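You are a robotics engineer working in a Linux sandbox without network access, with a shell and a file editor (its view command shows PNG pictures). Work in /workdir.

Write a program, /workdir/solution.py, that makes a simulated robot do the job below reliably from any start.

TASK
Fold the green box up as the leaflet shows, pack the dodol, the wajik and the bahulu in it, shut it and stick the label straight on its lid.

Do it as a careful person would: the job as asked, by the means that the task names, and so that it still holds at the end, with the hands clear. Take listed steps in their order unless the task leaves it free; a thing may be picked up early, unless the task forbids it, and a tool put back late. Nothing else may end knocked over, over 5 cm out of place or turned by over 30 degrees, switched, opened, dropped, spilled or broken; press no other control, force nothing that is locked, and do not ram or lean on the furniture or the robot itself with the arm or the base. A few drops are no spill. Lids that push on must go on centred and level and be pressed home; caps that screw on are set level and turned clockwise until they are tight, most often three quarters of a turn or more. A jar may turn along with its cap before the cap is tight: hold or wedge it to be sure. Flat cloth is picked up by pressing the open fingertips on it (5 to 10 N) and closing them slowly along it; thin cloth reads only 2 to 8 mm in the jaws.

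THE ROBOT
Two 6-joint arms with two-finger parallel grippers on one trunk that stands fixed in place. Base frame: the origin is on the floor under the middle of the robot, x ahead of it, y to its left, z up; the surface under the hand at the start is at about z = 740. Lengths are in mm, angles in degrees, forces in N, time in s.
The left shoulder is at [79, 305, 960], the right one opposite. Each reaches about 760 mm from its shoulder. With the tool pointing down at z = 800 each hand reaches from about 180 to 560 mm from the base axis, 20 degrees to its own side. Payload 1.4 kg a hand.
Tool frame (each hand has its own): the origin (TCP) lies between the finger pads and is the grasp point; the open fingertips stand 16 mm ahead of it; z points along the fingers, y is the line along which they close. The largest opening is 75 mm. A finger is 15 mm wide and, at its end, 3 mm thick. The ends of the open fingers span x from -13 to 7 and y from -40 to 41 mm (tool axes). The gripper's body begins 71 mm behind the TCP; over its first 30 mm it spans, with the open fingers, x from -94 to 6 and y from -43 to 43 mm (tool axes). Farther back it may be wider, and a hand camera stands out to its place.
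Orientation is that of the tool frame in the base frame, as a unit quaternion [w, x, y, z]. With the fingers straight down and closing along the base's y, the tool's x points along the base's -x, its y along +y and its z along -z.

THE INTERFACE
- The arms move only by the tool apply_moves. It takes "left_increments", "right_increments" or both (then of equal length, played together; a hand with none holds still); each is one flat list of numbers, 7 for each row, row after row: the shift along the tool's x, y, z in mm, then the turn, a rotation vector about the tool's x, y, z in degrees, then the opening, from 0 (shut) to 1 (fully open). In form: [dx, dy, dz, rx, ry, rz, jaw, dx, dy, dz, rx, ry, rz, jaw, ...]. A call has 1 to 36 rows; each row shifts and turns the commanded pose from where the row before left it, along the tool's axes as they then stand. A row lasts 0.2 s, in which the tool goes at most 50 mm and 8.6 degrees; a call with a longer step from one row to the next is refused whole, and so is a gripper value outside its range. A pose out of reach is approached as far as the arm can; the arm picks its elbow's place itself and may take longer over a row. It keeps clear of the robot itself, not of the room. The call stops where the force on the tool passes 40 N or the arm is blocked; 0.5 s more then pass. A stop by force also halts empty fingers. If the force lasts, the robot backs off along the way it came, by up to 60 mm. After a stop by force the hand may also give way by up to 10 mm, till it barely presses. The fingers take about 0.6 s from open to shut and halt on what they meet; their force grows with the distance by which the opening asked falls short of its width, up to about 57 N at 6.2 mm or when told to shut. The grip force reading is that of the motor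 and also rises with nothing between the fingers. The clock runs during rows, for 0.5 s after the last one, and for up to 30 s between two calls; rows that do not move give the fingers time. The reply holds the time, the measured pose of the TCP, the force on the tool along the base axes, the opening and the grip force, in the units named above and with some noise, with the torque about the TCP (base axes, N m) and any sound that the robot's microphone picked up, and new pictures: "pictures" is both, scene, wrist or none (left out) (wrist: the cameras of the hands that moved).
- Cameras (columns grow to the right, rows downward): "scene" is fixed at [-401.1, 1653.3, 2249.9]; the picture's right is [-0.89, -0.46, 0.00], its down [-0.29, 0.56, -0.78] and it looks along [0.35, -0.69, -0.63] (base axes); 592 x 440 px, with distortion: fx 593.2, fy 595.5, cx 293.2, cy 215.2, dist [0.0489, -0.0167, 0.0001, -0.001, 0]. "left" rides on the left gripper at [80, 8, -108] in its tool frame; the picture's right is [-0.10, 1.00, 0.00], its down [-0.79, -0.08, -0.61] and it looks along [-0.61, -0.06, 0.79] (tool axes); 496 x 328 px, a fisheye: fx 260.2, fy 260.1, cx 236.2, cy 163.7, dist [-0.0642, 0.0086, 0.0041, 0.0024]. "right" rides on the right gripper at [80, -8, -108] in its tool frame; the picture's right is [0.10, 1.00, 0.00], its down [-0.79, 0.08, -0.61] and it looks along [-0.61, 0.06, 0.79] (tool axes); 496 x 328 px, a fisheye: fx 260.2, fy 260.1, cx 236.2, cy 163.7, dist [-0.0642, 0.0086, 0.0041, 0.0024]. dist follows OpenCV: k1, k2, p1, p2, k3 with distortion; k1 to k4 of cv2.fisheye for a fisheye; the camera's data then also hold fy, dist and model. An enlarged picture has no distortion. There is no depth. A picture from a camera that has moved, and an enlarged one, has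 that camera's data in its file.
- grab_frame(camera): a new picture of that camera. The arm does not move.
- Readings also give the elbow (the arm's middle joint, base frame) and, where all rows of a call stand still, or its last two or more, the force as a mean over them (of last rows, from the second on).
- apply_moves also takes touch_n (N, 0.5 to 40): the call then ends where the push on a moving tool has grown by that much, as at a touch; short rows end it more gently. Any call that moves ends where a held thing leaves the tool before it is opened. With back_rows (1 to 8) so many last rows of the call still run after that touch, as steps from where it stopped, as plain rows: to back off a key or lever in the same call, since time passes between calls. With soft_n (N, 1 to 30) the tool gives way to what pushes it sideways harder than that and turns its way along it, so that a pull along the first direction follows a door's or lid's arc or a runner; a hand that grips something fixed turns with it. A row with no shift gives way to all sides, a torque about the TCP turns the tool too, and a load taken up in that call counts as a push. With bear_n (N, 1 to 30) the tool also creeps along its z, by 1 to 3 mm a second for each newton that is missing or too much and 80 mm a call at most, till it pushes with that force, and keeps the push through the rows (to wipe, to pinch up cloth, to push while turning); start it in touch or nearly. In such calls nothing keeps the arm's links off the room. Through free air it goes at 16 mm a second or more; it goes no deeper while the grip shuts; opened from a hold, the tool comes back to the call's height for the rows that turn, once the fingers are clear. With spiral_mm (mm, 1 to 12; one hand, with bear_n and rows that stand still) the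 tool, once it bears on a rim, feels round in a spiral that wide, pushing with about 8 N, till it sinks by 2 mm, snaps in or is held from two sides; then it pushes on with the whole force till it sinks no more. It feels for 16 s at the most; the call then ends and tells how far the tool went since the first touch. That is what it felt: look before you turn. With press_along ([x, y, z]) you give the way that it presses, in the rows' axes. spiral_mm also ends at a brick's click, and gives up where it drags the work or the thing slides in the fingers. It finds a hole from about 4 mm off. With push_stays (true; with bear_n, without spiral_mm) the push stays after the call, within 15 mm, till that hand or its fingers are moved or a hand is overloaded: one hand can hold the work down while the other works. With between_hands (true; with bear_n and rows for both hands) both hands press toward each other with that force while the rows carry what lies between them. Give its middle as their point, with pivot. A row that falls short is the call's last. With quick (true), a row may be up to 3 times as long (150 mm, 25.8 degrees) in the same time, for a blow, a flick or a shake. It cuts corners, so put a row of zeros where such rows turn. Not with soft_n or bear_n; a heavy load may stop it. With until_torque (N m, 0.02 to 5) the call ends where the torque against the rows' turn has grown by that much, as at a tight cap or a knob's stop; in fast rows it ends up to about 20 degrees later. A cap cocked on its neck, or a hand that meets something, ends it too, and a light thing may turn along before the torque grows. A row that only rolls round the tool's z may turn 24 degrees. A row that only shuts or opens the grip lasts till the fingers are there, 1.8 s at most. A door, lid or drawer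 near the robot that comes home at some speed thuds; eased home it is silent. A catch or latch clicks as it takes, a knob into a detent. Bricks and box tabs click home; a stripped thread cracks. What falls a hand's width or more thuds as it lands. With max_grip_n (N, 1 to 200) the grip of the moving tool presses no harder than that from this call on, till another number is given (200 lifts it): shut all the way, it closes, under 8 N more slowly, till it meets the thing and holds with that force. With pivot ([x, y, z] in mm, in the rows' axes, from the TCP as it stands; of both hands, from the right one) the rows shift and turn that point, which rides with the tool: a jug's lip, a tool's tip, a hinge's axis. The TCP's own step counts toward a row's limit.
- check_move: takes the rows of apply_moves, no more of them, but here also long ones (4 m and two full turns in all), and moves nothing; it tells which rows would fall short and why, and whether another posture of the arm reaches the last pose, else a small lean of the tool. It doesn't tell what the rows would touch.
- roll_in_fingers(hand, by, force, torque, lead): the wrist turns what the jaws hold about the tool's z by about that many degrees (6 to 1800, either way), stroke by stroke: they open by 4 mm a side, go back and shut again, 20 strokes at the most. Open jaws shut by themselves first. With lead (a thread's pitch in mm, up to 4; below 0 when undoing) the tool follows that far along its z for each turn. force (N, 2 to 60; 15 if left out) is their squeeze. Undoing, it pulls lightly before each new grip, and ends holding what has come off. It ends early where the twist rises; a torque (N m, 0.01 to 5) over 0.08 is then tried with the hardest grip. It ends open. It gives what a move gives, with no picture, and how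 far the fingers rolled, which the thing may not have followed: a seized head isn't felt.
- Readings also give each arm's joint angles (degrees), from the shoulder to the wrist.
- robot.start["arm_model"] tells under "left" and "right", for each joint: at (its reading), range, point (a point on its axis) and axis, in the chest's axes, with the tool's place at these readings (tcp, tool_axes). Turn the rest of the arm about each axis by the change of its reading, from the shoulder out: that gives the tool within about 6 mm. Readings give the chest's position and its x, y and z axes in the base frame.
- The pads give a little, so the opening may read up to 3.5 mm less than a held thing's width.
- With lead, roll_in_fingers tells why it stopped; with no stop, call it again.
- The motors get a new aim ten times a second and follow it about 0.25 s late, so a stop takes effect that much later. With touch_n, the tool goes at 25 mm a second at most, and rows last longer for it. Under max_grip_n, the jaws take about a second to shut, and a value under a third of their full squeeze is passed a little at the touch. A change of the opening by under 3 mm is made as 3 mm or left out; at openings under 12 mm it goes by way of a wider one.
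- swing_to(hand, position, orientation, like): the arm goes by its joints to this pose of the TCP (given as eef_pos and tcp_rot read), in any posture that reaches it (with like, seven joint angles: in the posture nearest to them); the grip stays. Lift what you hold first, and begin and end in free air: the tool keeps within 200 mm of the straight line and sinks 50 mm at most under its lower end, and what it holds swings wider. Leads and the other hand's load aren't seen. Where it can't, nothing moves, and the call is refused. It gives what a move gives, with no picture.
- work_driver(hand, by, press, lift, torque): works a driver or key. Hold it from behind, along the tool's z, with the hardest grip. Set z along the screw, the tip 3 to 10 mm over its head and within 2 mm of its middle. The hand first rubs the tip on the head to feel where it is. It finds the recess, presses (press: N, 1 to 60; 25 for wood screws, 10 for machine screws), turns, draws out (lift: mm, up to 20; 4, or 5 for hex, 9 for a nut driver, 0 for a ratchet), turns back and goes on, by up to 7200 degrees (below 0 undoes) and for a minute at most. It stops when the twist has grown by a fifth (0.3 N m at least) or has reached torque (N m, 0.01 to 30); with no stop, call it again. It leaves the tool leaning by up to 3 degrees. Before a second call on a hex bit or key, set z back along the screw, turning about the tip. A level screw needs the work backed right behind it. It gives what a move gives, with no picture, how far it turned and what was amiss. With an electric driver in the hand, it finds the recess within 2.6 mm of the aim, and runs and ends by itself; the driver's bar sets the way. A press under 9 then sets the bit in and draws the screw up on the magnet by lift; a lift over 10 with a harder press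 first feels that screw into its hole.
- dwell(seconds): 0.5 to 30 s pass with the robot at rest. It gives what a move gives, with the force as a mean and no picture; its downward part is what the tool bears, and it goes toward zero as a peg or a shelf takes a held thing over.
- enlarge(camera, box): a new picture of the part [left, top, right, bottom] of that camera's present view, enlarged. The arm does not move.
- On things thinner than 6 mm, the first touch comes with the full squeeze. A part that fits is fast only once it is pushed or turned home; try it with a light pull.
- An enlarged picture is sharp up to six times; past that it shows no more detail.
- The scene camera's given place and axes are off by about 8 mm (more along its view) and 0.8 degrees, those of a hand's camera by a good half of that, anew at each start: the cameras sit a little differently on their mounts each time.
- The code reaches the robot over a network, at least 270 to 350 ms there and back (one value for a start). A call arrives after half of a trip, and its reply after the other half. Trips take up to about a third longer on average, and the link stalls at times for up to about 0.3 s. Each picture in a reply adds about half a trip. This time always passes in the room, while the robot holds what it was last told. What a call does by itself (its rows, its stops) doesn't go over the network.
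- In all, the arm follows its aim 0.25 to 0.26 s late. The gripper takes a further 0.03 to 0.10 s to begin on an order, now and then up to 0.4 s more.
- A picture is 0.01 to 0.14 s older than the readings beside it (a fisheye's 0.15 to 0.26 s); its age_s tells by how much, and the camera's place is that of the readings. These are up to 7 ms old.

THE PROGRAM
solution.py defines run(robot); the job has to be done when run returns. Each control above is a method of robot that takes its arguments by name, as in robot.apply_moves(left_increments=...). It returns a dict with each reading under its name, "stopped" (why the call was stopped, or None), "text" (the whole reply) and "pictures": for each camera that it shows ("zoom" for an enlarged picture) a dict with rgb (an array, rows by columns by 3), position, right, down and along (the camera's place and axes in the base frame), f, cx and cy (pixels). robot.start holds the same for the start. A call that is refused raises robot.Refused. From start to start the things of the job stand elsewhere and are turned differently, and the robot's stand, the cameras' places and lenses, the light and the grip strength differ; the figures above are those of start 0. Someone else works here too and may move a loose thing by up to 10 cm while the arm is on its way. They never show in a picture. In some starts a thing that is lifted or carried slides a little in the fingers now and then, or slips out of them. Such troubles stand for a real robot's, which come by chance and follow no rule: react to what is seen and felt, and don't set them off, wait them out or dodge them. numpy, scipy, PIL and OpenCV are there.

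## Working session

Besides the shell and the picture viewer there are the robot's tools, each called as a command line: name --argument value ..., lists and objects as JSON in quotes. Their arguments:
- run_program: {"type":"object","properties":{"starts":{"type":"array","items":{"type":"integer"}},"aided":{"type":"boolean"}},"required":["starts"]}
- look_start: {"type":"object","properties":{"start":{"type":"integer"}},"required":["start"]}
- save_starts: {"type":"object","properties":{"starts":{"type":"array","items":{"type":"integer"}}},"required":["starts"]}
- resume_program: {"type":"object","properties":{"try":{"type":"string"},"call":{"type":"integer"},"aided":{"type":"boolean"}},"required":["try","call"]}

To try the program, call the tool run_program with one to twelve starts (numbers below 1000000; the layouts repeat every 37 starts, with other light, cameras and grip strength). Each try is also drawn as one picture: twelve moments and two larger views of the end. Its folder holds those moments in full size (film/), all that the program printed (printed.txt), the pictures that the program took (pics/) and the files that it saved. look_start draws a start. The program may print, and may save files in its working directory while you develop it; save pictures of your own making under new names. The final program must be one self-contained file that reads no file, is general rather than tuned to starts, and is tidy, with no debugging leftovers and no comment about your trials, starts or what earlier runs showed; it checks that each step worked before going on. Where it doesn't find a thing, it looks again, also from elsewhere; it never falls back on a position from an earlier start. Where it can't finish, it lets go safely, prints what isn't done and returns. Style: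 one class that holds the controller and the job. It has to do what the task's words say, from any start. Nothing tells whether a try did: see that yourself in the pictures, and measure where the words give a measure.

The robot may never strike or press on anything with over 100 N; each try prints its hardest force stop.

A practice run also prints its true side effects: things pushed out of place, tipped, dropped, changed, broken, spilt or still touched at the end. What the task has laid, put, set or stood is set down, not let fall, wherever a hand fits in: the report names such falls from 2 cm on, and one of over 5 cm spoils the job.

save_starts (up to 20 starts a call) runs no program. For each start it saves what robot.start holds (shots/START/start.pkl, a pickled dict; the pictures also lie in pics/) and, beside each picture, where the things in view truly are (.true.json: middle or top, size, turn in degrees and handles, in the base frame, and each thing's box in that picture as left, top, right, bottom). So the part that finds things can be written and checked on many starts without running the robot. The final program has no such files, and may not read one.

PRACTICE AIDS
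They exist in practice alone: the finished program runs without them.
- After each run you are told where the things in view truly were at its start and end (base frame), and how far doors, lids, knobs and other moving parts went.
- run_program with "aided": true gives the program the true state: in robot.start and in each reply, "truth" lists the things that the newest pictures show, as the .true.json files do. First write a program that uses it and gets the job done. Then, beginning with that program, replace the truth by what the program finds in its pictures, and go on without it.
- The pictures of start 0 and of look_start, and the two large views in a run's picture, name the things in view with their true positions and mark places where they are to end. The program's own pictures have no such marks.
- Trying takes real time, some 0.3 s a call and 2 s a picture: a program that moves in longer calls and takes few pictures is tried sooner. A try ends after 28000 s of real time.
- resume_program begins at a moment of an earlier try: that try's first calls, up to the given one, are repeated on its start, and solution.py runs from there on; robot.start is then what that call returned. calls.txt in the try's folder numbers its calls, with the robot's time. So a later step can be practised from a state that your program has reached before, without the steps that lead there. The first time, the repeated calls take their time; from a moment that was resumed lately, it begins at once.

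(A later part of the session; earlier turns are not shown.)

```bash
cd /workdir; cat src/10_arm.py; cat src/60_work.py; cat ex/dev.py | head -120
```

```text
    def __init__(self, robot):
        self.robot = robot
        self.reply = robot.start
        self.arms = {h: self.read_arm(h) for h in HANDS}
        self.build_blank()
        self.build_gripper()
        self.angles = dict.fromkeys(self.panels, 0.0)
        self.unsure = dict.fromkeys(list(self.panels)[1:], 0.2)
        self.box_places = []
        self.touched = True
        self.looks = []
        self.obstacles = {}
        self.things = {}
        self.packed = {}
        self.label_hold = None
        self.failures = {}
        self.margins = {}
        self.slack = 0
        self.clicks = 0
        self.table_edge = 0.0
        self.random = np.random.default_rng(0)
        for h in HANDS:
            self.resync(h)

    # ---------------------------------------------------------------- kinematics

    def read_arm(self, h):
        model = self.robot.start["arm_model"][h]
        used = [0, 1, 3, 4, 5, 6]
        chest = np.array(self.robot.start["chest position"]).round(-1)
        a = SimpleNamespace(at=np.array(model["at"])[used], range=np.array(model["range"])[used],
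                            points=np.array(model["point"])[used] + chest,
                            axes=unit(np.array(model["axis"])[used]))
        a.tool = pose(Rotation.from_matrix(np.transpose(model["tool_axes"])).as_matrix(),
                      model["tcp"] + chest) @ shift(0, 0, TIP)
        a.cross = np.cross(np.eye(3), a.axes[:, None])
        a.wrist = a.points[5] + a.axes[5] * dot(a.points[4] - a.points[5], a.axes[5])
        a.ahead = np.cross(a.axes[1], Z) * np.sign(dot(np.cross(a.axes[1], Z), a.points[1] - a.points[0]))
        a.mount = inv(self.read_pose(h)) @ camera_pose(self.robot.start["pictures"][h])
        a.learnt, a.mean, a.weight = ARM_MEAN.copy(), ARM_MEAN.copy(), np.diag(ARM_SPREAD ** -2.0)
        a.jaw, a.load, a.white = self.reply[h + "_grip_width"], 0, None
        a.told, a.adrift = self.read_pose(h), False
        return a

    def read_pose(self, h):
        w, x, y, z = self.reply[h + "_tcp_rot"]
        return pose(Rotation.from_quat([x, y, z, w]).as_matrix(), self.reply[h + "_eef_pos"]) @ shift(0, 0, TIP)

    @staticmethod
    def chain(a, q):
        """Fingertip poses, joint points and joint axes for rows of joint angles."""
        turn, place = np.broadcast_to(np.eye(3), q.shape[:-1] + (3, 3)), np.zeros(3)
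        s, c = sin(q - a.at)[..., None, None], cos(q - a.at)[..., None, None]
        points, axes = [], []
        for i, k in enumerate(a.cross):
            axes.append(turn @ a.axes[i])
            points.append(turn @ a.points[i] + place)
            turn = turn @ (np.eye(3) + s[..., i, :, :] * k + (1 - c[..., i, :, :]) * (k @ k))
            place = points[-1] - turn @ a.points[i]
        return pose(turn, place) @ a.tool, np.stack(points, -2), np.stack(axes, -2)

    def solve(self, a, goal):
        """Joint angles for fingertip poses, and how many degrees they stay within the arm's reach."""
        def signed(u, v, axis):
            return np.degrees(np.arctan2(dot(np.cross(u, v), axis), dot(u, v) - dot(u, axis) * dot(v, axis)))

        def flat(v, ahead=a.ahead):
            return dot(v, ahead) + 1j * v[..., 2]

        wrist = goal[..., :3, :3] @ carry(inv(a.tool), a.wrist) + goal[..., :3, 3]
        ahead = unit((wrist - a.points[0]) * (1, 1, 0))
        roll = goal[..., :3, :3] @ (a.tool[:3, :3].T @ a.axes[5])
        pitch = np.angle(flat(roll, ahead) / flat(a.axes[5]))
        upper, fore = flat(a.points[2] - a.points[1]), flat(a.points[3] - a.points[2])
        reach = (flat(wrist - a.points[0], ahead) - flat(a.points[1] - a.points[0])
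                 - flat(a.wrist - a.points[3]) * np.exp(1j * pitch))
        inner = (abs(reach) ** 2 - abs(upper) ** 2 - abs(fore) ** 2) / (2 * abs(upper * fore))
        elbow = -np.arccos(np.clip(inner, -1, 1)) - np.angle(fore / upper)
        shoulder = np.angle(reach / (upper + fore * np.exp(1j * elbow)))
        sense = a.axes[1:4] @ np.cross(a.ahead, Z)
        q = np.zeros(goal.shape[:-2] + (6,)) + a.at
        q[..., 0] += signed(a.ahead, ahead, a.axes[0])
        q[..., 1:4] += np.degrees(np.stack([shoulder, elbow, pitch - shoulder - elbow], -1)) * np.sign(sense)
        q[..., 3] = wrap(q[..., 3])
        axes = self.chain(a, q)[2]
        q[..., 4] += signed(axes[..., 5, :], roll, axes[..., 4, :])
        tool, _, axes = self.chain(a, q)
        q[..., 5] = wrap(q[..., 5] + signed(tool[..., :3, 0], goal[..., :3, 0], axes[..., 5, :]))
        spare = np.minimum(q - a.range[:, 0], a.range[:, 1] - q).min(-1)
        return q, np.minimum(np.minimum(spare, 162 - q[..., 2]), (0.89 - inner) * 150)

    def torques(self, a, q, force=None, at=None):
        """Joint torques (N m): of the arm's own weight, or of a force at a point of the hand."""
        tool, points, axes = self.chain(a, q)
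        if force is not None:
            point = (tool[..., :3, :3] @ at[..., None])[..., 0] + tool[..., :3, 3]
            return dot(np.cross(point[..., None, :] - points, force[..., None, :]), axes) / 1000
        masses = ((1.2, points[..., 1:3, :].mean(-2), 1), (1.0, points[..., 2:4, :].mean(-2), 2),
                  (0.4, points[..., 4, :], 3), (1.0, carry(tool, (-40, 0, -126)), 5))
        return sum(dot(np.cross(centre[..., None, :] - points, -9.81 * mass * Z), axes) * (np.arange(6) <= link)
                   for mass, centre, link in masses) / 1000

    def lag(self, a, q, push):
        """How far beyond their place the fingertips have to be told for the soft joints to make these torques."""
        return norm((self.chain(a, q + push * (SOFTNESS + GIVE))[0] - self.chain(a, q)[0])[..., :3, 3])

    @staticmethod
    def base(a, learnt):
        return shift(a.points[0]) @ motion(learnt[6:12]) @ shift(-a.points[0])

    def true_pose(self, a, q, learnt):
        """Where the fingertips truly are when the motors of the unloaded arm read q."""
        return self.base(a, learnt) @ self.chain(a, q + learnt[:6] + learnt[18:] * self.torques(a, q))[0]

    def motor_angles(self, h, goal):
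        """The readings at which the fingertips truly are at these poses, and the reach to spare."""
        a = self.arms[h]
        true, spare = self.solve(a, inv(self.base(a, a.learnt)) @ goal)
        q = true - a.learnt[:6]
        q = q - a.learnt[18:] * self.torques(a, q)
        return q, np.minimum(spare, np.minimum(q - a.range[:, 0], a.range[:, 1] - q).min(-1))

    def joints(self, h):
        """The joint angles as read, less what the arm gives under the force that it exerts."""
        a = self.arms[h]
        return self.solve(a, self.read_pose(h))[0] - GIVE * a.push

    def where(self, h):
        """The true pose of the fingertips now."""
        return self.true_pose(self.arms[h], self.joints(h), self.arms[h].learnt)

    def width(self, h):
        return self.reply[h + "_grip_width"]

    # ---------------------------------------------------------------- moving

    def resync(self, h):
        """Takes the hand's present pose for its aim."""
        a = self.arms[h]
        a.effort, a.push, a.sense = np.zeros(7), np.zeros(6), np.zeros(6)
        a.q, a.goal = self.joints(h), self.where(h)

    def anchor(self, h):
        """Tells a free hand an absolute pose, since a call that fell short leaves its commanded pose in doubt."""
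        a, (place, turn, joints) = self.arms[h], (self.reply[h + key] for key in ("_eef_pos", "_tcp_rot", "_joint angles"))
        with suppress(self.robot.Refused):
            told = self.read_pose(h)
            self.reply = self.robot.swing_to(hand=h, position=list(place), orientation=list(turn), like=list(joints))
            a.told, a.adrift = told, False

    def expand(self, h, ways, step):
        """Rows (pose, effort, jaw, longest lag) that lead the hand through the waypoints. An effort is force, at and twist."""
        a = self.arms[h]
        goal, effort, jaw, rows = a.goal, a.effort, a.jaw, []
        for way in ways if isinstance(ways, list) else [ways]:
            way = way if isinstance(way, dict) else to(way)
            end = goal if way["goal"] is None else way["goal"]
            end_effort = np.r_[way.get("force", effort[:3]), way.get("at", effort[3:6]),
                               way.get("twist", 0 if "force" in way else effort[6])]
            turn, line = six(inv(goal) @ end)[:3], end[:3, 3] - goal[:3, 3]
            if abs(way.get("jaw", jaw) - jaw) >= 3 or way.get("jaw") in (0, OPEN):
                jaw = way["jaw"]
            landing = -line[2] / 6 * (end[2, 3] - abs(end[2, 1]) * jaw / 2 < TABLE + 12)
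            n = max(way.get("rows", 1), int(np.ceil(max(norm(line) / way.get("step", step), norm(turn) / 7.5, landing) - 1e-6)))
            for t in np.arange(1, n + 1) / n:
                rows.append((pose(goal[:3, :3] @ spin(turn, t), goal[:3, 3] + line * t), effort + (end_effort - effort) * t,
                             jaw, way.get("lag", LONGEST_LAG)))
            goal, effort = end, end_effort
        return rows

    def move(self, plans, step=30, **options):
        """Leads one hand or both through their waypoints, allowing for friction and for the soft joints."""
        plans = {h: self.expand(h, ways, step) for h, ways in plans.items()}
        solved = {}
        for h, rows in plans.items():
            a = self.arms[h]
            goals, efforts, _, longest = map(np.array, zip(*rows))
            q, spare = self.motor_angles(h, goals)
            if spare.min() < -1.5:
                raise Snag(f"the {h} hand can't reach there")
            pushes = self.torques(a, q, efforts[:, :3], efforts[:, 3:6]) + self.chain(a, q)[2][..., 2] * efforts[:, 6:] / 1000
            solved[h] = q, pushes * (longest / np.maximum(self.lag(a, q, pushes), longest))[:, None]
        orders = {}
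        for h, (q, pushes) in solved.items():
            a, orders[h] = self.arms[h], []
            for angles, a.push, (a.goal, a.effort, a.jaw, _) in zip(q, pushes, plans[h]):
                a.q, a.sense = angles, np.clip(a.sense + (angles - a.q) / 0.25, -1, 1)
                orders[h].append(self.order(a))
        self.send(orders, **options)

    @staticmethod
    def order(a):
        """The joint angles and the opening that an arm has to be told."""
        return a.q + DEAD_BAND * a.sense + a.push * (SOFTNESS + GIVE), 0 if a.load else a.jaw

    def settle(self, *hands, times=2, within=1.0):
        """Nudges the joints that friction has left off their aim."""
        for _ in range(times):
            orders = {}
            for h in hands:
                a = self.arms[h]
                if norm(a.goal[:3, 3] - self.where(h)[:3, 3]) < within:
                    continue
                off = a.q - self.joints(h)
                further = np.where(off * a.sense > 0, a.sense + off / DEAD_BAND, np.sign(off))
                a.sense = np.where(abs(off) > (0.08, 0.08, 0.08, 0.2, 0.2, 0.3), further, a.sense)
                orders[h] = [self.order(a)]
            if orders:
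                self.send(orders)

    def send(self, orders, **options):
        """Plays rows of joint angles and openings. A flap that shifts in the fingers halts a call, which is then taken up again."""
        orders = {**{h: [self.order(a)] for h, a in self.arms.items() if a.push.any()}, **orders}
        count, aims, done = max(map(len, orders.values())), {}, 0
        for h, order in orders.items():
            a, (q, jaws) = self.arms[h], zip(*order, *order[-1:] * (count - len(order)))
            aims[h] = self.chain(a, np.clip(q, a.range[:, 0] + 0.4, a.range[:, 1] - 0.4))[0], jaws
        while done < count:
            rows, reached = {h: [] for h in aims}, []
            while done < count:
                steps = {h: six(shift(0, 0, TIP) @ inv(self.arms[h].told) @ aims[h][0][done] @ shift(0, 0, -TIP)) for h in aims}
                n = 1 + int(max(max(norm(step[:3]) / 8.5, norm(step[3:]) / 49) for step in steps.values()))
                if len(reached) + n > 36:
                    break
                for h, (poses, jaws) in aims.items():
                    parts = motion(steps[h] * np.arange(n + 1)[:, None] / n)
                    rows[h] += [[*d[3:], *d[:3], min(jaws[done] / OPEN, 1)] for d in six(inv(parts[:-1]) @ parts[1:])]
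                    self.arms[h].told = poses[done]
                reached, done = reached + [done] * n, done + 1
            self.reply = self.robot.apply_moves(**{h + "_increments": np.ravel(r).tolist() for h, r in rows.items()}, **options)
            row = self.heed(aims)
            if row is not None:
                done = min(reached[min(row, len(reached) - 1)], count - 1)

    def heed(self, hands):
        """Counts the clicks of the last call and raises what stopped it. If that was only a flap that shifted, returns its row."""
        self.clicks += str(self.reply.get("heard")).count("click")
        fault = self.reply["stopped"] or next((k + str(v) for k, v in self.reply.items() if "out of reach" in k), "")
        if not fault:
            return None
        for h in hands:
            a = self.arms[h]
            a.adrift = a.push.any() or not self.reply["stopped"]
            if self.reply["stopped"]:
                a.told = self.chain(a, self.solve(a, self.read_pose(h))[0] + GIVE * a.push * 0.7)[0]
        row = re.search(r"row (\d+).*held thing left", fault)
        if row and not any(self.arms[h].load for h in hands):
            return int(row[1])
        for h in hands:
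            self.resync(h)
        raise Snag("the arm stopped: " + fault)

    def await_jaws(self, h):
        """Gives closing fingers the time to meet what is between them."""
        for _ in range(5):
            before = self.width(h)
            self.send({h: [self.order(self.arms[h])]})
            if before - self.width(h) < 0.5:
                return

    def wait(self, seconds):
        self.reply = self.robot.dwell(seconds=seconds)
        self.heed([h for h in HANDS if f"{h} hand" in str(self.reply["stopped"])])

    # ---------------------------------------------------------------- the job

    def get_bearings(self):
        """Learns the errors of both arms from the flat blank, and finds the table's edge and the things."""
        views = [self.prepare(h, self.robot.start["pictures"][h]) for h in HANDS]
        for view in views:
            self.fit_mount(view)
            self.look(view.hand, view)
        for h in HANDS:
            self.park(OTHER[h])
            views += self.calibrate(h, 9)
            colours = np.vstack([view.rgb[::6, ::6].reshape(-1, 3) for view in views if view.hand == h])
            self.arms[h].white = np.median(colours[colours.min(1) > np.percentile(colours.min(1), 60)], 0)
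        self.table_edge = self.find_table_edge(views)
        self.note_leaflet()
        for view in views:
            self.notice(view)
            if view.hand == "right" and "label" not in self.things:
                self.note_label(view)
        self.seek_label()
        for name in SWEETS:
            if name not in self.things:
                self.seek(name)
        self.note_leaflet()

    def note_leaflet(self):
        """Keeps the arms from the back of the table, where the leaflet stands, except where things are known to lie."""
        back = max(self.table_edge + 460, carry(self.box, self.edges.points)[:, 0].max())
        ys = [place[1, 3] for _, place in self.things.values() if place[0, 3] > back - 110]
        left, right = min([y - 85 for y in ys if y > 0] + [600]), max([y + 85 for y in ys if y < 0] + [-600])
        self.obstacles["leaflet"] = (planar(back, 0, 0) @ pose(spin(Y, 20)), np.array([0, right, 0]), np.array([200, left, 300]))

    def persist(self, lack, one_try, tries):
        """Repeats a stage until it finds that it is done."""
        for _ in range(tries):
            try:
                if one_try():
                    return
            except Snag as snag:
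                self.recover(snag)
                self.inspect("left", {})
        raise Snag(lack)

    def work(self):
        try:
            self.get_bearings()
            self.persist("the box is not folded", self.fold_tray, 75)
            for name in SWEETS:
                self.persist(f"the {name} is not packed", lambda: self.pack(name), 12)
            self.persist("the lid is not shut", self.shut_lid, 20)
            self.persist("the label is not on the lid", self.stick_label, 8)
            self.persist("the lid has not stayed shut", self.shut_lid, 3)
            print("done")
        except Snag as snag:
            print("not done:", snag)
        for h in HANDS:
            with suppress(Snag):
                self.arms[h].load = 0
                self.travel(h, shift(0, 0, 60) @ self.arms[h].goal, OPEN)
                self.park(h)

import os, pickle, re, time, traceback
np.set_printoptions(precision=1, suppress=True, linewidth=220)
START = int(re.findall(r'start(\d+)', os.getcwd() + 'start0')[0])
OUT = open('out.txt', 'w', buffering=1)
def short(k): return ''.join(w[0] for w in k.split()) if ' ' in k else k
def say(*a): __import__('builtins').print(*a, file=OUT)
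class Spy:
    def __init__(s, robot):
        s.r, s.start, s.n, s.truth, s.Refused = robot, robot.start, 0, {}, robot.Refused
        s.note(robot.start)
    def note(s, r):
        s.fresh = {t['name']: t for t in r.get('truth', [])}; s.truth.update(s.fresh); vars(s).setdefault('lately', set()).update(s.fresh)
        for k, v in r.items():
            if ('sound' in k or 'heard' in k or 'micro' in k): say('   SOUND', k, v)
            if 'out of reach' in k: say('   STOPPED', k, v)
        for l in r.get('text', '').split('\n'):
            if re.search('click|thud|sound|hear|microph|crack', l): say('   TEXT', l[:200]); s.clicks = vars(s).get('clicks', 0) + ('click' in l)
        if r.get('stopped'): say('   STOPPED', r['stopped'])
        return r
    def __getattr__(s, k):
        f = getattr(s.r, k)
        def g(**kw): s.n += 1; return s.note(f(**kw))
        return g
class Dev(Packer):
    def __init__(s, robot):
        s.views = []; super().__init__(Spy(robot))
    def now(s, n): return s.robot.truth.get('green box ' + {'front': 'front wall', 'back': 'back wall', 'tuck': 'tuck flap'}.get(n, n.replace('inner', 'inner wall').replace('outer', 'outer wall').replace('top', 'wall top').replace('wing', 'lid wing')), {}).get('now', 0.0)
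    def cheat(s):
        for n in list(s.panels)[1:]: s.angles[n] = s.now(n)
    def state(s, tag, *hs):
        o = f"[{s.robot.n}] {tag} t={s.reply['t']}"
        B = s.box
        for h in hs:
            M = s.where(h); o += f" | {h[0]} tip{carry(inv(B), M[:3, 3])} err{(M[:3, 3] - s.arms[h].goal[:3, 3]) @ B[:3, :3]} F{s.reply[h + '_wrist_force'] @ B[:3, :3]} w{s.width(h)} g{s.reply.get(h + '_gripper_force', 0):.0f}"
        tr = s.robot.fresh.values()
        say(o, *[f"B{t['centre'][0]:.0f},{t['centre'][1]:.0f},{t['centre'][2]:.0f},{t['yaw']:.0f},{t['tilt']}" for t in tr if t['name'] == 'green box'],
            *[''.join(w[0] for w in t['name'].split()[2:]) + '=%.1f' % t['now'] for t in sorted(tr, key=lambda t: t['name']) if 'now' in t and abs(t['now']) > .5])
    def look(s, h, view=None, guesses=({},)):
        view = view or s.shoot(h); t = time.time(); n = len(s.box_places)
        a0, u0, b0 = dict(s.angles), dict(s.unsure), s.box_places[-1:]; f = super().look(h, view, guesses)
        s.views.append(dict(h=h, n=s.robot.n, reply={k: v for k, v in s.reply.items() if k not in ('pictures', 'text')}, camera=view.camera, q=view.q, truth=dict(s.robot.truth), angles=a0, unsure=u0, guesses=guesses, learnt={k: s.arms[k].learnt for k in HANDS}, box=b0, balls=view.balls, fit=f and dict(eye=f.eye, normal=f.normal, pull=f.pull), place=len(s.box_places) - 1))
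        say(f"  look {h} [{s.robot.n}]", 'NONE' if f is None else f"hits {f.hits} {f.share:.2f} misfit {s.looks[-1].misfit:.0f} place {s.box_places[-1]} {'NEW' * (len(s.box_places) > n)} " + ' '.join(f'{short(k)}={v:.0f}({s.now(k):.0f})~{f.doubt[k]:.1f}' for k, v in f.angles.items() if abs(v - s.now(k)) > 3 or k in guesses[0]), f'{time.time() - t:.1f}s')
        return f
    def dump(s):
        pickle.dump(dict(views=s.views, start={k: v for k, v in s.robot.start.items()}, learnt={h: s.arms[h].learnt for h in HANDS}), open('log.pkl', 'wb'))
def run(robot):
    p = Dev(robot)
    try: experiment(p)
    except Exception: say(traceback.format_exc())
    p.dump()
def _begin(s, job):
    g = job.step.goals[job.index, 0]
    say(f"=== {job.step.title} by {job.hand} t={s.reply['t']} cost {job.cost:.0f} along {g[:3, 2] * 10} box {s.box_places[-1]}", 'to %s' % np.r_[job.way[-1, :2, 3], heading(job.way[-1])] if hasattr(job, 'way') else ''); Packer.begin(s, job)
def _play(s, job, phase, scale=1.0, **o):
    Packer.play(s, job, phase, scale, **o); s.state(f'{phase} x{scale:.2f}', job.hand, *([job.holder.hand] if job.holder else []))
Dev.begin, Dev.play = _begin, _play
def _recover(s, e): say('SNAG', e); Packer.recover(s, e)
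Dev.recover = _recover
def print(*a): pass
```

```bash
cd /workdir; grep -h "out of reach" runs/04[02]_*/out.txt | grep STOPPED | cut -c1-260 | sed -E 's/[0-9]+(\.[0-9]+)?/N/g' | sort | uniq -c | sort -rn | head -20; echo; grep -c "out of reach.*" runs/04[02]_*/out.txt; tail -5 runs/042_start23/out.txt | cut -c1-300
```

```text
     18    STOPPED left hand out of reach, approached as far as the arm can row N (row N: the arm would meet the other arm; short by N mm and N degrees)
     15    STOPPED right hand out of reach, approached as far as the arm can row N (row N: the arm would meet the other arm; short by N mm and N degrees)
      5    STOPPED right hand out of reach, approached as far as the arm can row N (row N: the arm would meet the robot's body; short by N mm and N degrees)
      3    STOPPED left hand out of reach, approached as far as the arm can row N (row N: the arm would meet the robot's body; short by N mm and N degrees)
      3    STOPPED left hand out of reach, approached as far as the arm can row N (row N: joint N at its end (N is at the shoulder); short by N mm and N degrees)
      1    STOPPED right hand out of reach, approached as far as the arm can row N (row N: the arm can't take that pose from this posture; short by N mm and N degrees)
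      1    STOPPED right hand out of reach, approached as far as the arm can row N (row N: joint N at its end (N is at the shoulder); short by N mm and N degrees)

runs/040_start1/out.txt:0
runs/040_start10/out.txt:3
runs/040_start11/out.txt:0
runs/040_start12/out.txt:0
runs/040_start16/out.txt:32
runs/040_start17/out.txt:2
runs/040_start18/out.txt:0
runs/040_start20/out.txt:0
runs/040_start25/out.txt:7
runs/040_start26/out.txt:7
runs/040_start4/out.txt:0
runs/040_start6/out.txt:0
runs/042_start14/out.txt:0
runs/042_start19/out.txt:6
runs/042_start22/out.txt:2
runs/042_start23/out.txt:0
runs/042_start37/out.txt:11
runs/042_start8/out.txt:2
[419] leave t=1287.8 | l tip[-92.4  27.4  93.6] err[ 1.9 -0.9 -1.8] F[ 0.1 -0.2 -0.5] w30.0 g0 | r tip[148.3  -4.7   5.7] err[0.2 0.1 5.6] F[ 0.7 -1.  19.6] w0.0 g46 B434,74,741,-32,0 lbe=89.5 liw=97.4 llw=0.7 low=89.6 lwt=81.9 rbe=83.8 rfe=77.1 riw=23.8 rwt=0.6
  look left [422] hits 191 0.74 misfit 2 place [426.2  85.3 -31.2] NEW front=89(83)~1.2 back=86(71)~0.9 rbe=88(84)~1.4 0.2s
steps 33 fold
END Over()
[422] end t=1290.7 B434,74,741,-32,0 lbe=89.5 liw=97.4 llw=0.7 low=89.6 lwt=81.9 rbe=83.8 rfe=77.1 riw=23.8 rwt=0.6
```

```bash
cd /workdir; cat src/15_room.py src/30_plan.py
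```

```text
    # ---------------------------------------------------------------- clearance

    def build_gripper(self):
        """Balls (x, y, z, radius) that fill the shut fingers and the rest of the left hand."""
        finger, rim = [], []
        for depth in (2, 7, 13, 20, 28, 37, 47, 58, 70):
            r = np.interp(depth, (0, 28, 66), (1.5, 3.6, 11.5))
            back = -6.5 - 0.85 * depth + r
            row = np.linspace(back, 6.5 - r, 2 + int((6 - back) / max(2 * r, 11)))
            finger += [(x, r, -depth, r) for x in row]
            rim += [depth in (2, 37, 70) and x in (row[0], row[-1]) for x in row]
        palm = [(x, y, -96, 14) for x in (-80, -56, -32, -8) for y in (-30, -10, 10, 30)]
        rest = [(-44, 0, z, 31) for z in (-136, -161, -186)] + [(x, 5, -142, 7) for x in (0, 20, 40, 60)] + [(86, 8, -135, 16)]
        self.fingers = np.vstack([finger, np.array(finger) * (1, -1, 1, 1)])
        self.hand = np.vstack([self.fingers, palm, rest])
        self.radii = np.r_[self.hand[:, 3], 31, 29, 35, 35, [32] * 6]
        self.rim = np.flatnonzero(rim * 2 + [abs(ball[1]) > 20 for ball in palm] + [True] * (len(rest) + 9) + [False])

    def hand_balls(self, h, goal, jaw):
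        """Centres of the balls that fill a hand."""
        opening = np.sign(self.hand[:, 1]) * (np.arange(len(self.hand)) < len(self.fingers))
        return carry(goal, self.hand[:, :3] * (1, SIDE[h], 1)
                     + Y * (opening * SIDE[h] * np.asarray(jaw)[..., None] / 2)[..., None])

    def balls(self, h, q, jaw):
        """Centres of the balls that fill an arm, in its own reckoning."""
        tool, points, axes = self.chain(self.arms[h], q)
        wrist = carry(tool, (-44, 0, -183))
        out = unit(points[..., 4, :] - wrist)
        more = [wrist + out * 45, wrist + out * 68] + [points[..., 3, :] + axes[..., 3, :] * d for d in (12, -12)]
        more += [points[..., 3, :] + (points[..., 2, :] - points[..., 3, :]) * t for t in np.linspace(0.2, 1, 5)]
        more.append(points[..., 1, :])
        return np.concatenate([self.hand_balls(h, tool, jaw), np.stack(more, -2)], -2)

    def true_balls(self, h, q, jaw):
        a = self.arms[h]
        return carry(self.base(a, a.learnt), self.balls(h, q + a.learnt[:6] + a.learnt[18:] * self.torques(a, q), jaw))

    def body(self, h, q, jaw, push=0):
        """An arm's balls as the robot reckons them from its orders, and as they truly are."""
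        return np.stack([self.balls(h, q + push * (SOFTNESS + GIVE), jaw), self.true_balls(h, q, jaw)], -3)

    def stance(self, h):
        a = self.arms[h]
        return self.body(h, a.q, a.jaw, a.push)

    def slabs(self, angles=None, place=np.eye(4)):
        """The panels that stand off the table and the sweets in the box, as slabs (pose, low corner, high corner)."""
        return {**{name: (place @ fold, np.r_[panel.outline.min(0), 0] + 18 * Y * ("wing" in name),
                           np.r_[panel.outline.max(0), 2 * HALF_CARD])
                   for (name, panel), fold in zip(self.panels.items(), self.folded(angles).values())
                   if (panel.outline @ fold[2, :2]).max() + fold[2, 3] > 8},
                **{name: block(place @ spot, SWEET) for name, spot in self.packed.items()}}

    def box_slabs(self):
        return self.slabs(place=self.box) if self.box_places else {}

    def gap(self, centres, slabs, touch=()):
        """What balls have to spare from slabs. The fingers may come nearer, and may touch some."""
        is_finger = np.arange(centres.shape[-2]) < len(self.fingers)
        spare, gaps = self.radii[:len(is_finger)] + np.where(is_finger, 2, 7), np.full(centres.shape[:-2], 99.0)
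        for name, (place, low, high) in slabs.items():
            first = len(self.fingers) if name in touch else 0
            distance = box_distance(carry(inv(place), centres[..., first:, :]), low, high)
            gaps = np.minimum(gaps, (distance - spare[first:]).min(-1))
        return gaps

    def room(self, body, touch=()):
        """What an arm has to spare from the robot's trunk and mast, its own shoulder, the table and the things that stand about."""
        true, count = body[..., 1, :, :], len(self.fingers)
        trunk = (box_distance(body[..., self.rim, :], *PLATE) - self.radii[self.rim]).min(-1) - (25, 8)
        above = true[..., 2] - self.radii - TABLE
        table = np.minimum(above[..., count:].min(-1) - 7, np.where(above[..., :count].min(-1) < -4, -9, 99))
        hand, (elbow, shoulder) = self.rim[:-9], np.moveaxis(body[..., 0, -2:, None, :], -3, 0)
        offs, along = body[..., 0, hand, :] - shoulder, unit(elbow - shoulder)
        own = norm(offs - along * np.maximum(dot(offs, along), 0)[..., None]) - self.radii[hand] - 62
        return np.min([trunk.min(-1), table, own.min(-1), true[..., 0].min(-1, where=abs(true[..., 1]) < 90, initial=200) - 95,
                       self.gap(true, self.obstacles, touch)], 0)

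    def apart(self, one, other):
        """What two arms have to spare from each other."""
        p, q, radii = one[..., self.rim, :], other[..., self.rim, :], self.radii[self.rim]
        square = dot(p, p)[..., None] + dot(q, q)[..., None, :] - 2 * p @ np.swapaxes(q, -1, -2)
        return ((np.sqrt(np.maximum(square, 0)) - radii - radii[:, None]).min((-1, -2)) - (29, 12)).min(-1)

    def between(self, a, start, end, step=38):
        """Rows of joint angles that lead evenly from one posture to another."""
        poses = self.chain(a, np.linspace(start, end, 9))[0]
        steps = six(inv(poses[:-1]) @ poses[1:])
        count = int(8 * max(norm(steps[:, 3:]).max() / step, norm(steps[:, :3]).max() / 8)) + 1
        return np.linspace(start, end, count + 1)[1:]

    def route(self, h, goal, jaw):
        """Rows of joint angles that take a hand to a pose through free air, or None."""
        a, other = self.arms[h], self.stance(OTHER[h])
        slabs = self.box_slabs()
        end = self.motor_angles(h, goal)[0]

        def room(q):
            body = self.body(h, np.stack([q, q], 1), np.array([jaw, a.jaw]))
            true = body[..., 1, :, :]
            return np.min([self.room(body), self.apart(body, other), self.gap(true, slabs) - a.load,
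                           true[..., 2].min(-1) - TABLE - 12 - a.load], (0, 2))

        def tries():
            for ups in (0, 0), (0, 50), (50, 0), (50, 50), (50, 120), (120, 50), (120, 120), (200, 200):
                yield [shift(0, 0, up) @ p for p, up in zip((a.goal, goal), ups) if up]
            for height in 170, 220, 255, 290:
                yield [shift(0, 0, max(TABLE + height - p[2, 3], 10)) @ p for p in (a.goal, goal)]
            for back in 40, 90:
                yield [a.goal @ shift(0, 0, -back), goal @ shift(0, 0, -back)]
            for _ in range(150):
                ends = [[p @ shift(0, 0, -self.random.uniform(20, 110)), shift(0, 0, self.random.uniform(20, 70)) @ p][self.random.integers(2)]
                        for p in (a.goal, goal)]
                vias = shift(self.random.normal(0, 55, 3) + self.random.normal(0, 45, (2, 3)) + (0, 40 * SIDE[h], 70)) @ ends
                yield [p for p in (ends[0], *vias, ends[1]) if self.random.random() < 0.7]

        first, last = room(np.array([a.q, end]))
        best, best_spare = None, -99
        for k, vias in enumerate(tries()):
            stops, spare = self.motor_angles(h, np.array([*vias, goal]))
            if spare[:-1].min(initial=9) < 0:
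                continue
            path = np.vstack([self.between(a, p, q, 19) for p, q in zip([a.q, *stops], stops)])
            count = np.arange(len(path))
            spare = (room(path) - np.min([first + count * 1.5, last + count[::-1] * 1.5, 13.5 + 0 * count], 0)).min()
            if spare > best_spare:
                best, best_spare = stops, spare
            if best_spare > -1.5 - k / 13:
                return np.vstack([self.between(a, p, q) for p, q in zip([a.q, *best], best)])
        return None

    def travel(self, h, goal, jaw=None):
        a = self.arms[h]
        jaw = a.jaw if jaw is None else jaw
        path = self.route(h, goal, jaw)
        if path is None and self.park(h):
            path = self.route(h, goal, jaw)
        if path is None:
            raise Snag(f"the {h} hand has no free way")
        self.follow(h, path, goal, jaw)

    def follow(self, h, path, goal, jaw):
        a = self.arms[h]
        if a.adrift:
            self.anchor(h)
        a.goal, a.jaw, a.effort, a.push, orders = goal, jaw, np.zeros(7), np.zeros(6), []
        for q in path:
            a.q, a.sense = q, np.clip(a.sense + (q - a.q) / 0.25, -1, 1)
            orders.append(self.order(a))
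        self.send({h: orders})

    def park(self, h):
        """Takes a hand to its own side of the table, if there is a way. Tells whether it went."""
        a, goal = self.arms[h], pose(aimed(-Z, (-1, -0.3 * SIDE[h], 0)), (260, 420 * SIDE[h], 930))
        path = self.route(h, goal, a.jaw) if norm(a.goal[:3, 3] - goal[:3, 3]) > 40 else None
        if path is not None:
            self.follow(h, path, goal, a.jaw)
        return path is not None

    def reach(self, h, goal, jaw=None, body=None):
        """Brings a hand to a pose, with the other one out of the way of it and of its work."""
        jaw = self.arms[h].jaw if jaw is None else jaw
        body = self.body(h, self.motor_angles(h, goal)[0], jaw) if body is None else body
        if self.apart(body, self.stance(OTHER[h])).min() < 25 or self.route(h, goal, jaw) is None:
            self.park(OTHER[h])
        self.travel(h, goal, jaw)

    # ---------------------------------------------------------------- choosing how to do a step

    def step(self, title, run, costs, touch=(), held=False, **phases):
        """A step in the box frame. Its waypoints hold one pose for each of its variants."""
        last = dict(force=np.zeros(3), at=np.zeros(3), angles={})
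        for way in sum(phases.values(), []):
            way.update({k: v for k, v in last.items() if way.get(k) is None})
            last = {k: way[k] for k in ("goal", "jaw", "force", "at", "angles")}
        ways = sum(phases.values(), [])
        ways = ways[:1] + [b for a, b in zip(ways, ways[1:]) if b["goal"] is not a["goal"] or b["jaw"] != a["jaw"]]
        s = SimpleNamespace(title=title, run=run, phases=phases, touch=touch, held=held, holders=None, variety=2 + 4 * held,
                            after={}, disturbs=(), mishaps=(), needs=(), spots=None, hold=HOLD, held_from=0, lag=None,
                            goals=np.stack([way["goal"] for way in ways], 1),
                            slabs=[self.slabs(way["angles"]) for way in ways],
                            jaws=np.tile([float(way["jaw"]) for way in ways], (len(costs), 1)),
                            forces=np.array([way["force"] for way in ways], float),
                            at=np.stack([np.broadcast_to(way["at"], (len(costs), 3)) for way in ways], 1))
        s.gaps = {h: np.min([self.gap(self.hand_balls(h, s.goals[:, k], s.jaws[:, k]), slabs, touch)
                             for k, slabs in enumerate(s.slabs)], 0) + self.slack for h in HANDS}
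        s.costs = {h: costs - np.minimum(s.gaps[h], 8) for h in HANDS}
        return s

    def holders(self, step):
        """The ways in which fingertips, shut or spread, can press the box to the table while a step is done."""
        if step.holders is None:
            spots = step.spots or [(x, y, 2 * HALF_CARD) for x in (-152, -120, -80, -45, -15, 15, 45, 80, 120, 152) for y in (-36, -16, 0, 16, 36)]
            grips = [(0, tilt, jaw) for tilt in (0, 14, -14, 27, -27) for jaw in (45, 70)] + [(0, 0, 0)]
            grips += [(tilt * sin(way), tilt * cos(way), 0) for tilt in (14, 27, 39) for way in range(0, 360, 45)]
            spot, roll, grip = choices(range(len(spots)), range(0, 360, 30), range(len(grips)))
            places, tilts, jaws = np.array(spots)[spot], np.array(grips)[grip] * (1, 1, 0), np.array(grips)[grip, 2]
            at = np.c_[-6.3 * np.sign(tilts[:, 1].round()), 2.7 * np.sign(tilts[:, 0].round()), 0 * jaws]
            goals, on_top = placed(spin(Z, roll) @ spin(Y, 180) @ spin(tilts, -1.0), places, at), places[:, 2] > WALL
            span = abs(goals[:, :2, 1]) * jaws[:, None] / 2
            left, right = (86 if any(h + " outer" in slabs for slabs in step.slabs) else 155 for h in HANDS)
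            good = ((places[:, :2] - span > (-left, -47)) & (places[:, :2] + span < (right, 47))).all(1)
            gaps = np.where(jaws == 0 if step.spots else good, 99.0, 0)
            slabs = {(name, slab[0].round().tobytes()): slab for s in step.slabs[::2] for name, slab in s.items()}
            for key in list(slabs)[::-1]:
                k = np.flatnonzero(gaps > 2)
                balls = self.hand_balls("left", shift(Z * 12 * on_top[k, None]) @ goals[k], jaws[k])
                gaps[k] = np.minimum(gaps[k], self.gap(balls, {key: slabs[key]}) + self.slack / 2)
            good = gaps > 2
            costs = norm(tilts) / 5 * (1 + 2 * on_top) + 4 * on_top + abs(places[:, 1]) / 14 - np.minimum(gaps, 8)
            step.holders = SimpleNamespace(
                variety=8, touch=(), lag=None, goals=np.stack([shift(0, 0, 40) @ goals, goals], 1)[good],
                slabs=[step.slabs[0], slabs], jaws=np.c_[jaws, jaws][good], forces=np.array([0 * Z, -step.hold * Z]),
                at=np.stack([at, at], 1)[good], gaps=dict.fromkeys(HANDS, gaps[good]), costs=dict.fromkeys(HANDS, costs[good]))
        return step.holders

    def variants(self, step, h, place, margin, count, bias=None):
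        """Some of the variants of a step that a hand can do with the box at a place, the best first."""
        index = np.flatnonzero(step.gaps[h] > 0)
        for keys in ([0], [len(step.forces) // 2, -1], slice(None)):
            if not len(index):
                return []
            q, spare = self.motor_angles(h, place @ step.goals[index][:, keys])
            good = (spare.min(1) > 2 + margin / 2) & (abs(np.diff(q, axis=1)).max((1, 2), initial=0) < 200)
            index, q, spare = index[good], q[good], spare[good].min(1)
        costs = step.costs[h][index] - np.minimum(spare, 10)
        ranks = costs + self.random.uniform(0, step.variety, len(costs))
        if bias is not None:
            ranks += bias[index]
        order, found = np.argsort(ranks), []
        for part in np.split(order, range(count, len(order), count))[:4]:
            if len(found) >= count / 2 or not len(part):
                break
            push = self.torques(self.arms[h], q[part], step.forces @ place[:3, :3].T, step.at[index[part]])
            body = self.body(h, q[part], step.jaws[index[part]], push)
            room = self.room(body, step.touch).min(1)
            if step.lag:
                room = np.minimum(room, step.lag - self.lag(self.arms[h], q[part], push).max(1))
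            arm = carry(inv(place), body[:, :, 1, len(self.hand):])
            for k, slabs in enumerate(step.slabs):
                for frame, low, high in slabs.values():
                    room = np.minimum(room, box_distance(carry(inv(frame), arm[:, k]), low, high).min(1) - 42)
            found += [SimpleNamespace(step=step, hand=h, index=index[v], body=body[i], holder=None,
                                      cost=costs[v] - min(room[i], 15)) for i, v in enumerate(part) if room[i] > margin]
        return sorted(found, key=lambda job: job.cost)

    def arrange(self, step, place, margin=0):
        """The best way to do a step with the box at a place, or None. One of the steps that it needs must be possible too."""
        jobs, margin = [], margin + self.margins.get(step.title, 0)
        for h in HANDS:
            found = self.variants(step, h, place, margin, 12)[:12]
            if found and step.held:
                spots = self.holders(step).goals[:, 1]
                twists = np.array([abs(np.cross(step.goals[job.index, :, :3, 3] - spots[:, None, :3, 3], drag(step.forces))[..., 2]).max(1)
                                   for job in found])
                twists = np.maximum(twists - 3 * step.holders.jaws[:, 0] + 3 * abs(spots[:, 1, 3]) * (spots[:, 2, 3] < 20), 0)
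                twists = twists / 25 + 199 * (twists > TWIST)
                middle = np.mean([job.body[:, 1, len(self.fingers):len(self.hand)] for job in found], (0, 1, 2))
                away = np.minimum(norm(carry(place @ spots, (-30, 0, -130)) - middle), 260)
                holders = [holder for bias in (twists.min(0) - away / 8, -away / 4)
                           for holder in self.variants(step.holders, OTHER[h], place, margin, 24, bias)[:24]]
                if not holders:
                    continue
                bodies = np.array([holder.body[1] for holder in holders])[:, None]
                for job, twist in zip(found, twists):
                    gaps = self.apart(job.body[step.held_from::3], bodies).min(1)
                    costs = (np.array([holder.cost + twist[holder.index] for holder in holders])
                             - np.minimum(gaps, 15) + 199 * (gaps < margin))
                    job.holder, job.cost = holders[costs.argmin()], job.cost + costs.min()
                found = [job for job in found if job.cost < 110 and self.apart(job.body[step.held_from:, None], job.holder.body[:2]).min() > margin]
            jobs += found
        if jobs and step.needs and not any(self.arrange(later, place, margin + 3) for later in step.needs):
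            return None
        whim = 5 * self.failures.get(step.title, 0)
        return min(jobs, key=lambda job: job.cost + self.random.uniform(0, whim), default=None)

    def prospects(self, step, places):
        """For many places of the box, the reach that the arms have to spare for a step at best."""
        best = np.full(len(places), -99.0)
        for h in HANDS:
            index = self.random.permutation(np.flatnonzero(step.gaps[h] > 0))[:30]
            k, v = choices(range(len(places)), index)
            spare, count = np.full(len(k), 99.0), len(step.forces)
            for key in (count * 2 // 3, 0, count // 2, count - 1):
                if len(k):
                    goals = places[k] @ step.goals[v, key]
                    trunk = box_distance(carry(goals, self.hand[-8:, :3]), *PLATE).min(-1) - 45
                    spare = np.min([spare, self.motor_angles(h, goals)[1], trunk], 0)
                    k, v, spare = k[spare > 4], v[spare > 4], spare[spare > 4]
            np.maximum.at(best, k, spare)
        return np.minimum(best, np.max([self.prospects(later, places) for later in step.needs], 0)) if step.needs else best

    # ---------------------------------------------------------------- doing a step

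    def approach(self, job):
        job.place, job.slip, job.holding = self.box, np.eye(4), False
        self.reach(job.hand, self.box @ job.step.goals[job.index, 0], job.step.jaws[job.index, 0], job.body)

    def begin(self, job):
        """Brings a hand to its step, with a last look at the box from where it is done."""
        h, planned, angles = job.hand, self.box, dict(self.angles)
        self.approach(job)
        view = self.shoot(h)
        fit = self.look(h, view=view)
        job.place = self.eye(view) @ inv(fit.eye) if fit else self.box
        if (norm(carry(job.place, self.edges.points) - carry(planned, self.edges.points)).max() > 25
                or any(abs(self.angles[name] - angles[name]) > 10 for name in job.step.after)):
            raise Snag("the box is not as it was")
        self.touched = True

    def hold(self, job):
        """Presses the box to the table with the other hand, which may pinch a panel for that."""
        holder = job.holder
        holder.above, goal = self.box @ holder.step.goals[holder.index, :2]
        self.travel(holder.hand, holder.above, holder.step.jaws[holder.index, 0])
        ways = ([goal, to(rows=2), to(jaw=0, rows=4)] if holder.step.touch else
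                [shift(0, 0, 7) @ goal, to(goal, force=-3 * Z, at=holder.step.at[holder.index, 1], rows=2)])
        self.move({holder.hand: ways + [to(force=-job.step.hold * Z, rows=2)]}, 15, max_grip_n=200)
        job.holding = True

    def play(self, job, phase, **options):
        """Does one phase of a step, or some waypoints. The holder pushes back, and a pinching hand keeps the box from turning about it."""
        ways = [dict(way, goal=job.place @ way["goal"][job.index] @ job.slip, force=job.place[:3, :3] @ way["force"],
                     at=np.broadcast_to(way["at"], (len(way["goal"]), 3))[job.index])
                for way in (job.step.phases[phase] if isinstance(phase, str) else phase)]
        plans = {job.hand: ways}
        if job.holding:
            spot = self.arms[job.holder.hand].goal[:3, 3]
            for way in ways if "pinch" in job.step.phases else ():
                way["twist"] = 0.75 * np.cross(spot - way["goal"][:3, 3], way["force"])[2]
            plans[job.holder.hand] = [to(force=-job.step.hold * Z - drag(row[1][:3]) / 2)
                                      for row in self.expand(job.hand, ways, 14)]
        self.move(plans, 14, **options)

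    def bend(self, job):
        """Plays the phases that bend creases, holding where told, and lets go."""
        for phase, seconds in job.step.holds.items():
            self.play(job, phase)
            if seconds:
                self.settle(job.hand, within=2.5)
                self.wait(seconds)
        self.play(job, "leave")
        self.end(job)

    def end(self, job):
        if job.holding:
            holder = job.holder
            self.move({holder.hand: [to(force=0 * Z, rows=2), to(jaw=holder.step.jaws[holder.index, 0], rows=2), holder.above]}, 20)

    def recover(self, snag):
        """Lets go after a step that went wrong and draws both hands back."""
        print("trying again:", snag)
        for h in HANDS:
            with suppress(Snag):
                if not self.arms[h].load:
                    self.move({h: to(force=0 * Z, jaw=max(self.width(h), 30), rows=3)}, max_grip_n=200)
                    self.resync(h)
        for h in sorted(HANDS, key=lambda h: -self.arms[h].goal[2, 3]):
            a, other = self.arms[h], self.stance(OTHER[h])
            if a.load or (self.gap(self.stance(h)[1], self.box_slabs()) > 25 and a.goal[2, 3] > TABLE + 50):
                continue
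            aside = unit((a.goal - self.arms[OTHER[h]].goal)[:3, 3] * (1, 1, 0))
            ways = np.array([a.goal @ shift(0, 0, -50), shift(0, 0, 45) @ a.goal @ shift(0, 0, -30), shift(0, 0, 60) @ a.goal,
                             shift(aside * 25 + Z * 55) @ a.goal])
            q, spare = self.motor_angles(h, ways)
            body = self.body(h, q, a.jaw)
            spare = np.min([spare, self.apart(body, other), self.room(body), 0 * spare], 0)
            with suppress(Snag):
                self.move({h: ways[spare.argmax()]}, 12)
        self.touched = True

    # ---------------------------------------------------------------- moving the box

    def box_room(self, places):
        """What the box has to spare from each thing about it and from the table's edge, at these places.

        Where it is hemmed in, it may go closer, and may push the sweets aside.
        """
        poses = np.array(list(self.folded().values()))[self.edges.panel]
        points = (poses[:, :3, :3] @ self.edges.points[..., None])[..., 0] + poses[:, :3, 3]
        points = points[np.unique((points / 24).round(), axis=0, return_index=True)[1]]
        points = points[norm(np.maximum(abs(points[:, :2] - (0, 40)) - (70, 60), 0)) > 0].astype(np.float32)
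        gaps = [box_distance(carry((inv(frame) @ places).astype(np.float32), points), *np.float32([low, high])).min(-1) - 12
                + (2 * self.slack if name in SWEETS else min(self.slack / 2, 6))
                for name, (frame, low, high) in {**self.obstacles, "plate": (np.eye(4), *PLATE)}.items()]
        floor = carry(places, np.c_[self.panels["floor"].outline, np.zeros(4)])
        weight = carry(places, points.mean(0))[..., 0]
        edge = self.table_edge - self.slack / 2
        return np.stack([*gaps, floor[..., 0].min(-1) - edge - 5, weight - edge - 80], -1)

    def slide_map(self):
        """A grid of places for the box, how far it has to slide to each, and each one's predecessor on the way."""
        middle = np.array([0, 50 * cos(min(self.angles["back"], 90)), 0])
        x, y, yaw = *carry(self.box, middle)[:2], heading(self.box)
        axes = (x + 20 * np.arange(-((x - 200) // 20), 1 + max(540 - x, 0) // 20),
                y + 20 * np.arange(-(max(y + 180, 0) // 20), 1 + max(180 - y, 0) // 20), yaw + 8.0 * np.arange(-16, 17))
        grid = np.stack(choices(*axes), -1)
        places, start = planar(*grid.T) @ shift(-middle), norm(grid - (x, y, yaw)).argmin()
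        room = np.vstack([self.box_room(part) for part in np.array_split(places, 12)])
        free = np.flatnonzero((room >= np.minimum(room[start] - 2, 0)).all(1))
        room = room[free].min(1)
        i, j = cKDTree(grid[free] / (20, 20, 8)).query_pairs(1.8, output_type="ndarray").T
        lengths = norm((grid[free[i]] - grid[free[j]]) * (1, 1, 2)) * (1 + np.clip(12 - room[i], 0, 30) / 12)
        far, before = dijkstra(coo_matrix((lengths, (i, j)), (len(free),) * 2), False, np.searchsorted(free, start), True)
        return places[free], far + 3 * np.clip(15 - room, 0, 30), before

    def slide_job(self, grips, way):
        """The best of some grips with which a hand can take the box along a way, or along most of it."""
        jobs = []
        for job in grips:
            h = job.hand
            q, spare = self.motor_angles(h, way @ job.step.goals[job.index, -2:, None])
            body = self.body(h, q[0], 40)
            jumps = abs(np.diff(q[0], axis=0, prepend=q[0, :1])).max(1)
            ends = np.cumprod((spare[0] > 3) & (jumps < 100) & (self.room(body) > 0)) * (spare[1] > 2)
            count = np.flatnonzero(ends).max(initial=0) + 1
            if count > 1:
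                jobs.append(SimpleNamespace(**{**vars(job), "body": np.concatenate([job.body, body[:count]]), "way": way[:count]}))
                if count == len(way):
                    break
        return max(jobs, key=lambda job: len(job.way), default=None)

    def shift_for(self, steps):
        """A job that slides the box to where some of these steps can be done, or toward such a place."""
        grips = sorted((job for step in self.handles() for h in HANDS for job in self.variants(step, h, self.box, 0, 30)),
                       key=lambda job: job.cost)
        if not grips:
            return None
        places, far, before = self.slide_map()
        some = np.flatnonzero(np.isfinite(far) & (before >= 0))
        some = some[np.argsort(self.random.exponential(1, len(some)) * (far[some] + 100) ** 2)[:260]]
        if not len(some):
            return None
        spare = np.array([self.prospects(step, places[some]) for step in steps])
        aims = np.array([next(iter(step.after), step.title) for step in steps])
        worth = sum(np.where(spare[aims == aim].max(0) > 4, 120 + 4 * np.minimum(spare[aims == aim].max(0), 20), 0) for aim in set(aims))
        jobs, tries = [], 0
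        for k in np.argsort(far[some] - worth):
            hopeful = [step for step, margin in zip(steps, spare[:, k]) if margin > 4]
            tries += len(hopeful)
            if any(self.arrange(step, places[some[k]], max(5 - self.slack / 4, 1)) for step in hopeful):
                path = [some[k]]
                while before[path[0]] >= 0:
                    path.insert(0, before[path[0]])
                job = self.slide_job(grips, places[path])
                if job and len(job.way) == len(path):
                    return job
                jobs += [(len(path) - 1.3 * len(job.way), job)] if job else []
            if len(jobs) > 5 or tries > 150:
                break
        return min(jobs, key=lambda pair: pair[0])[1] if jobs else None

    def slide(self, job):
        self.begin(job)
        self.pinch(job)
        grip = job.step.phases["pinch"][-1]["goal"][job.index] @ job.slip
        self.move({job.hand: [to(place @ grip, force=-1.5 * Z) for place in job.way[1:]] + [to(rows=2)]}, 16)
        job.place = job.way[-1]
        self.box_places.append(np.r_[job.place[:2, 3], heading(job.place)])
        self.adjust()
        self.play(job, "leave")
```

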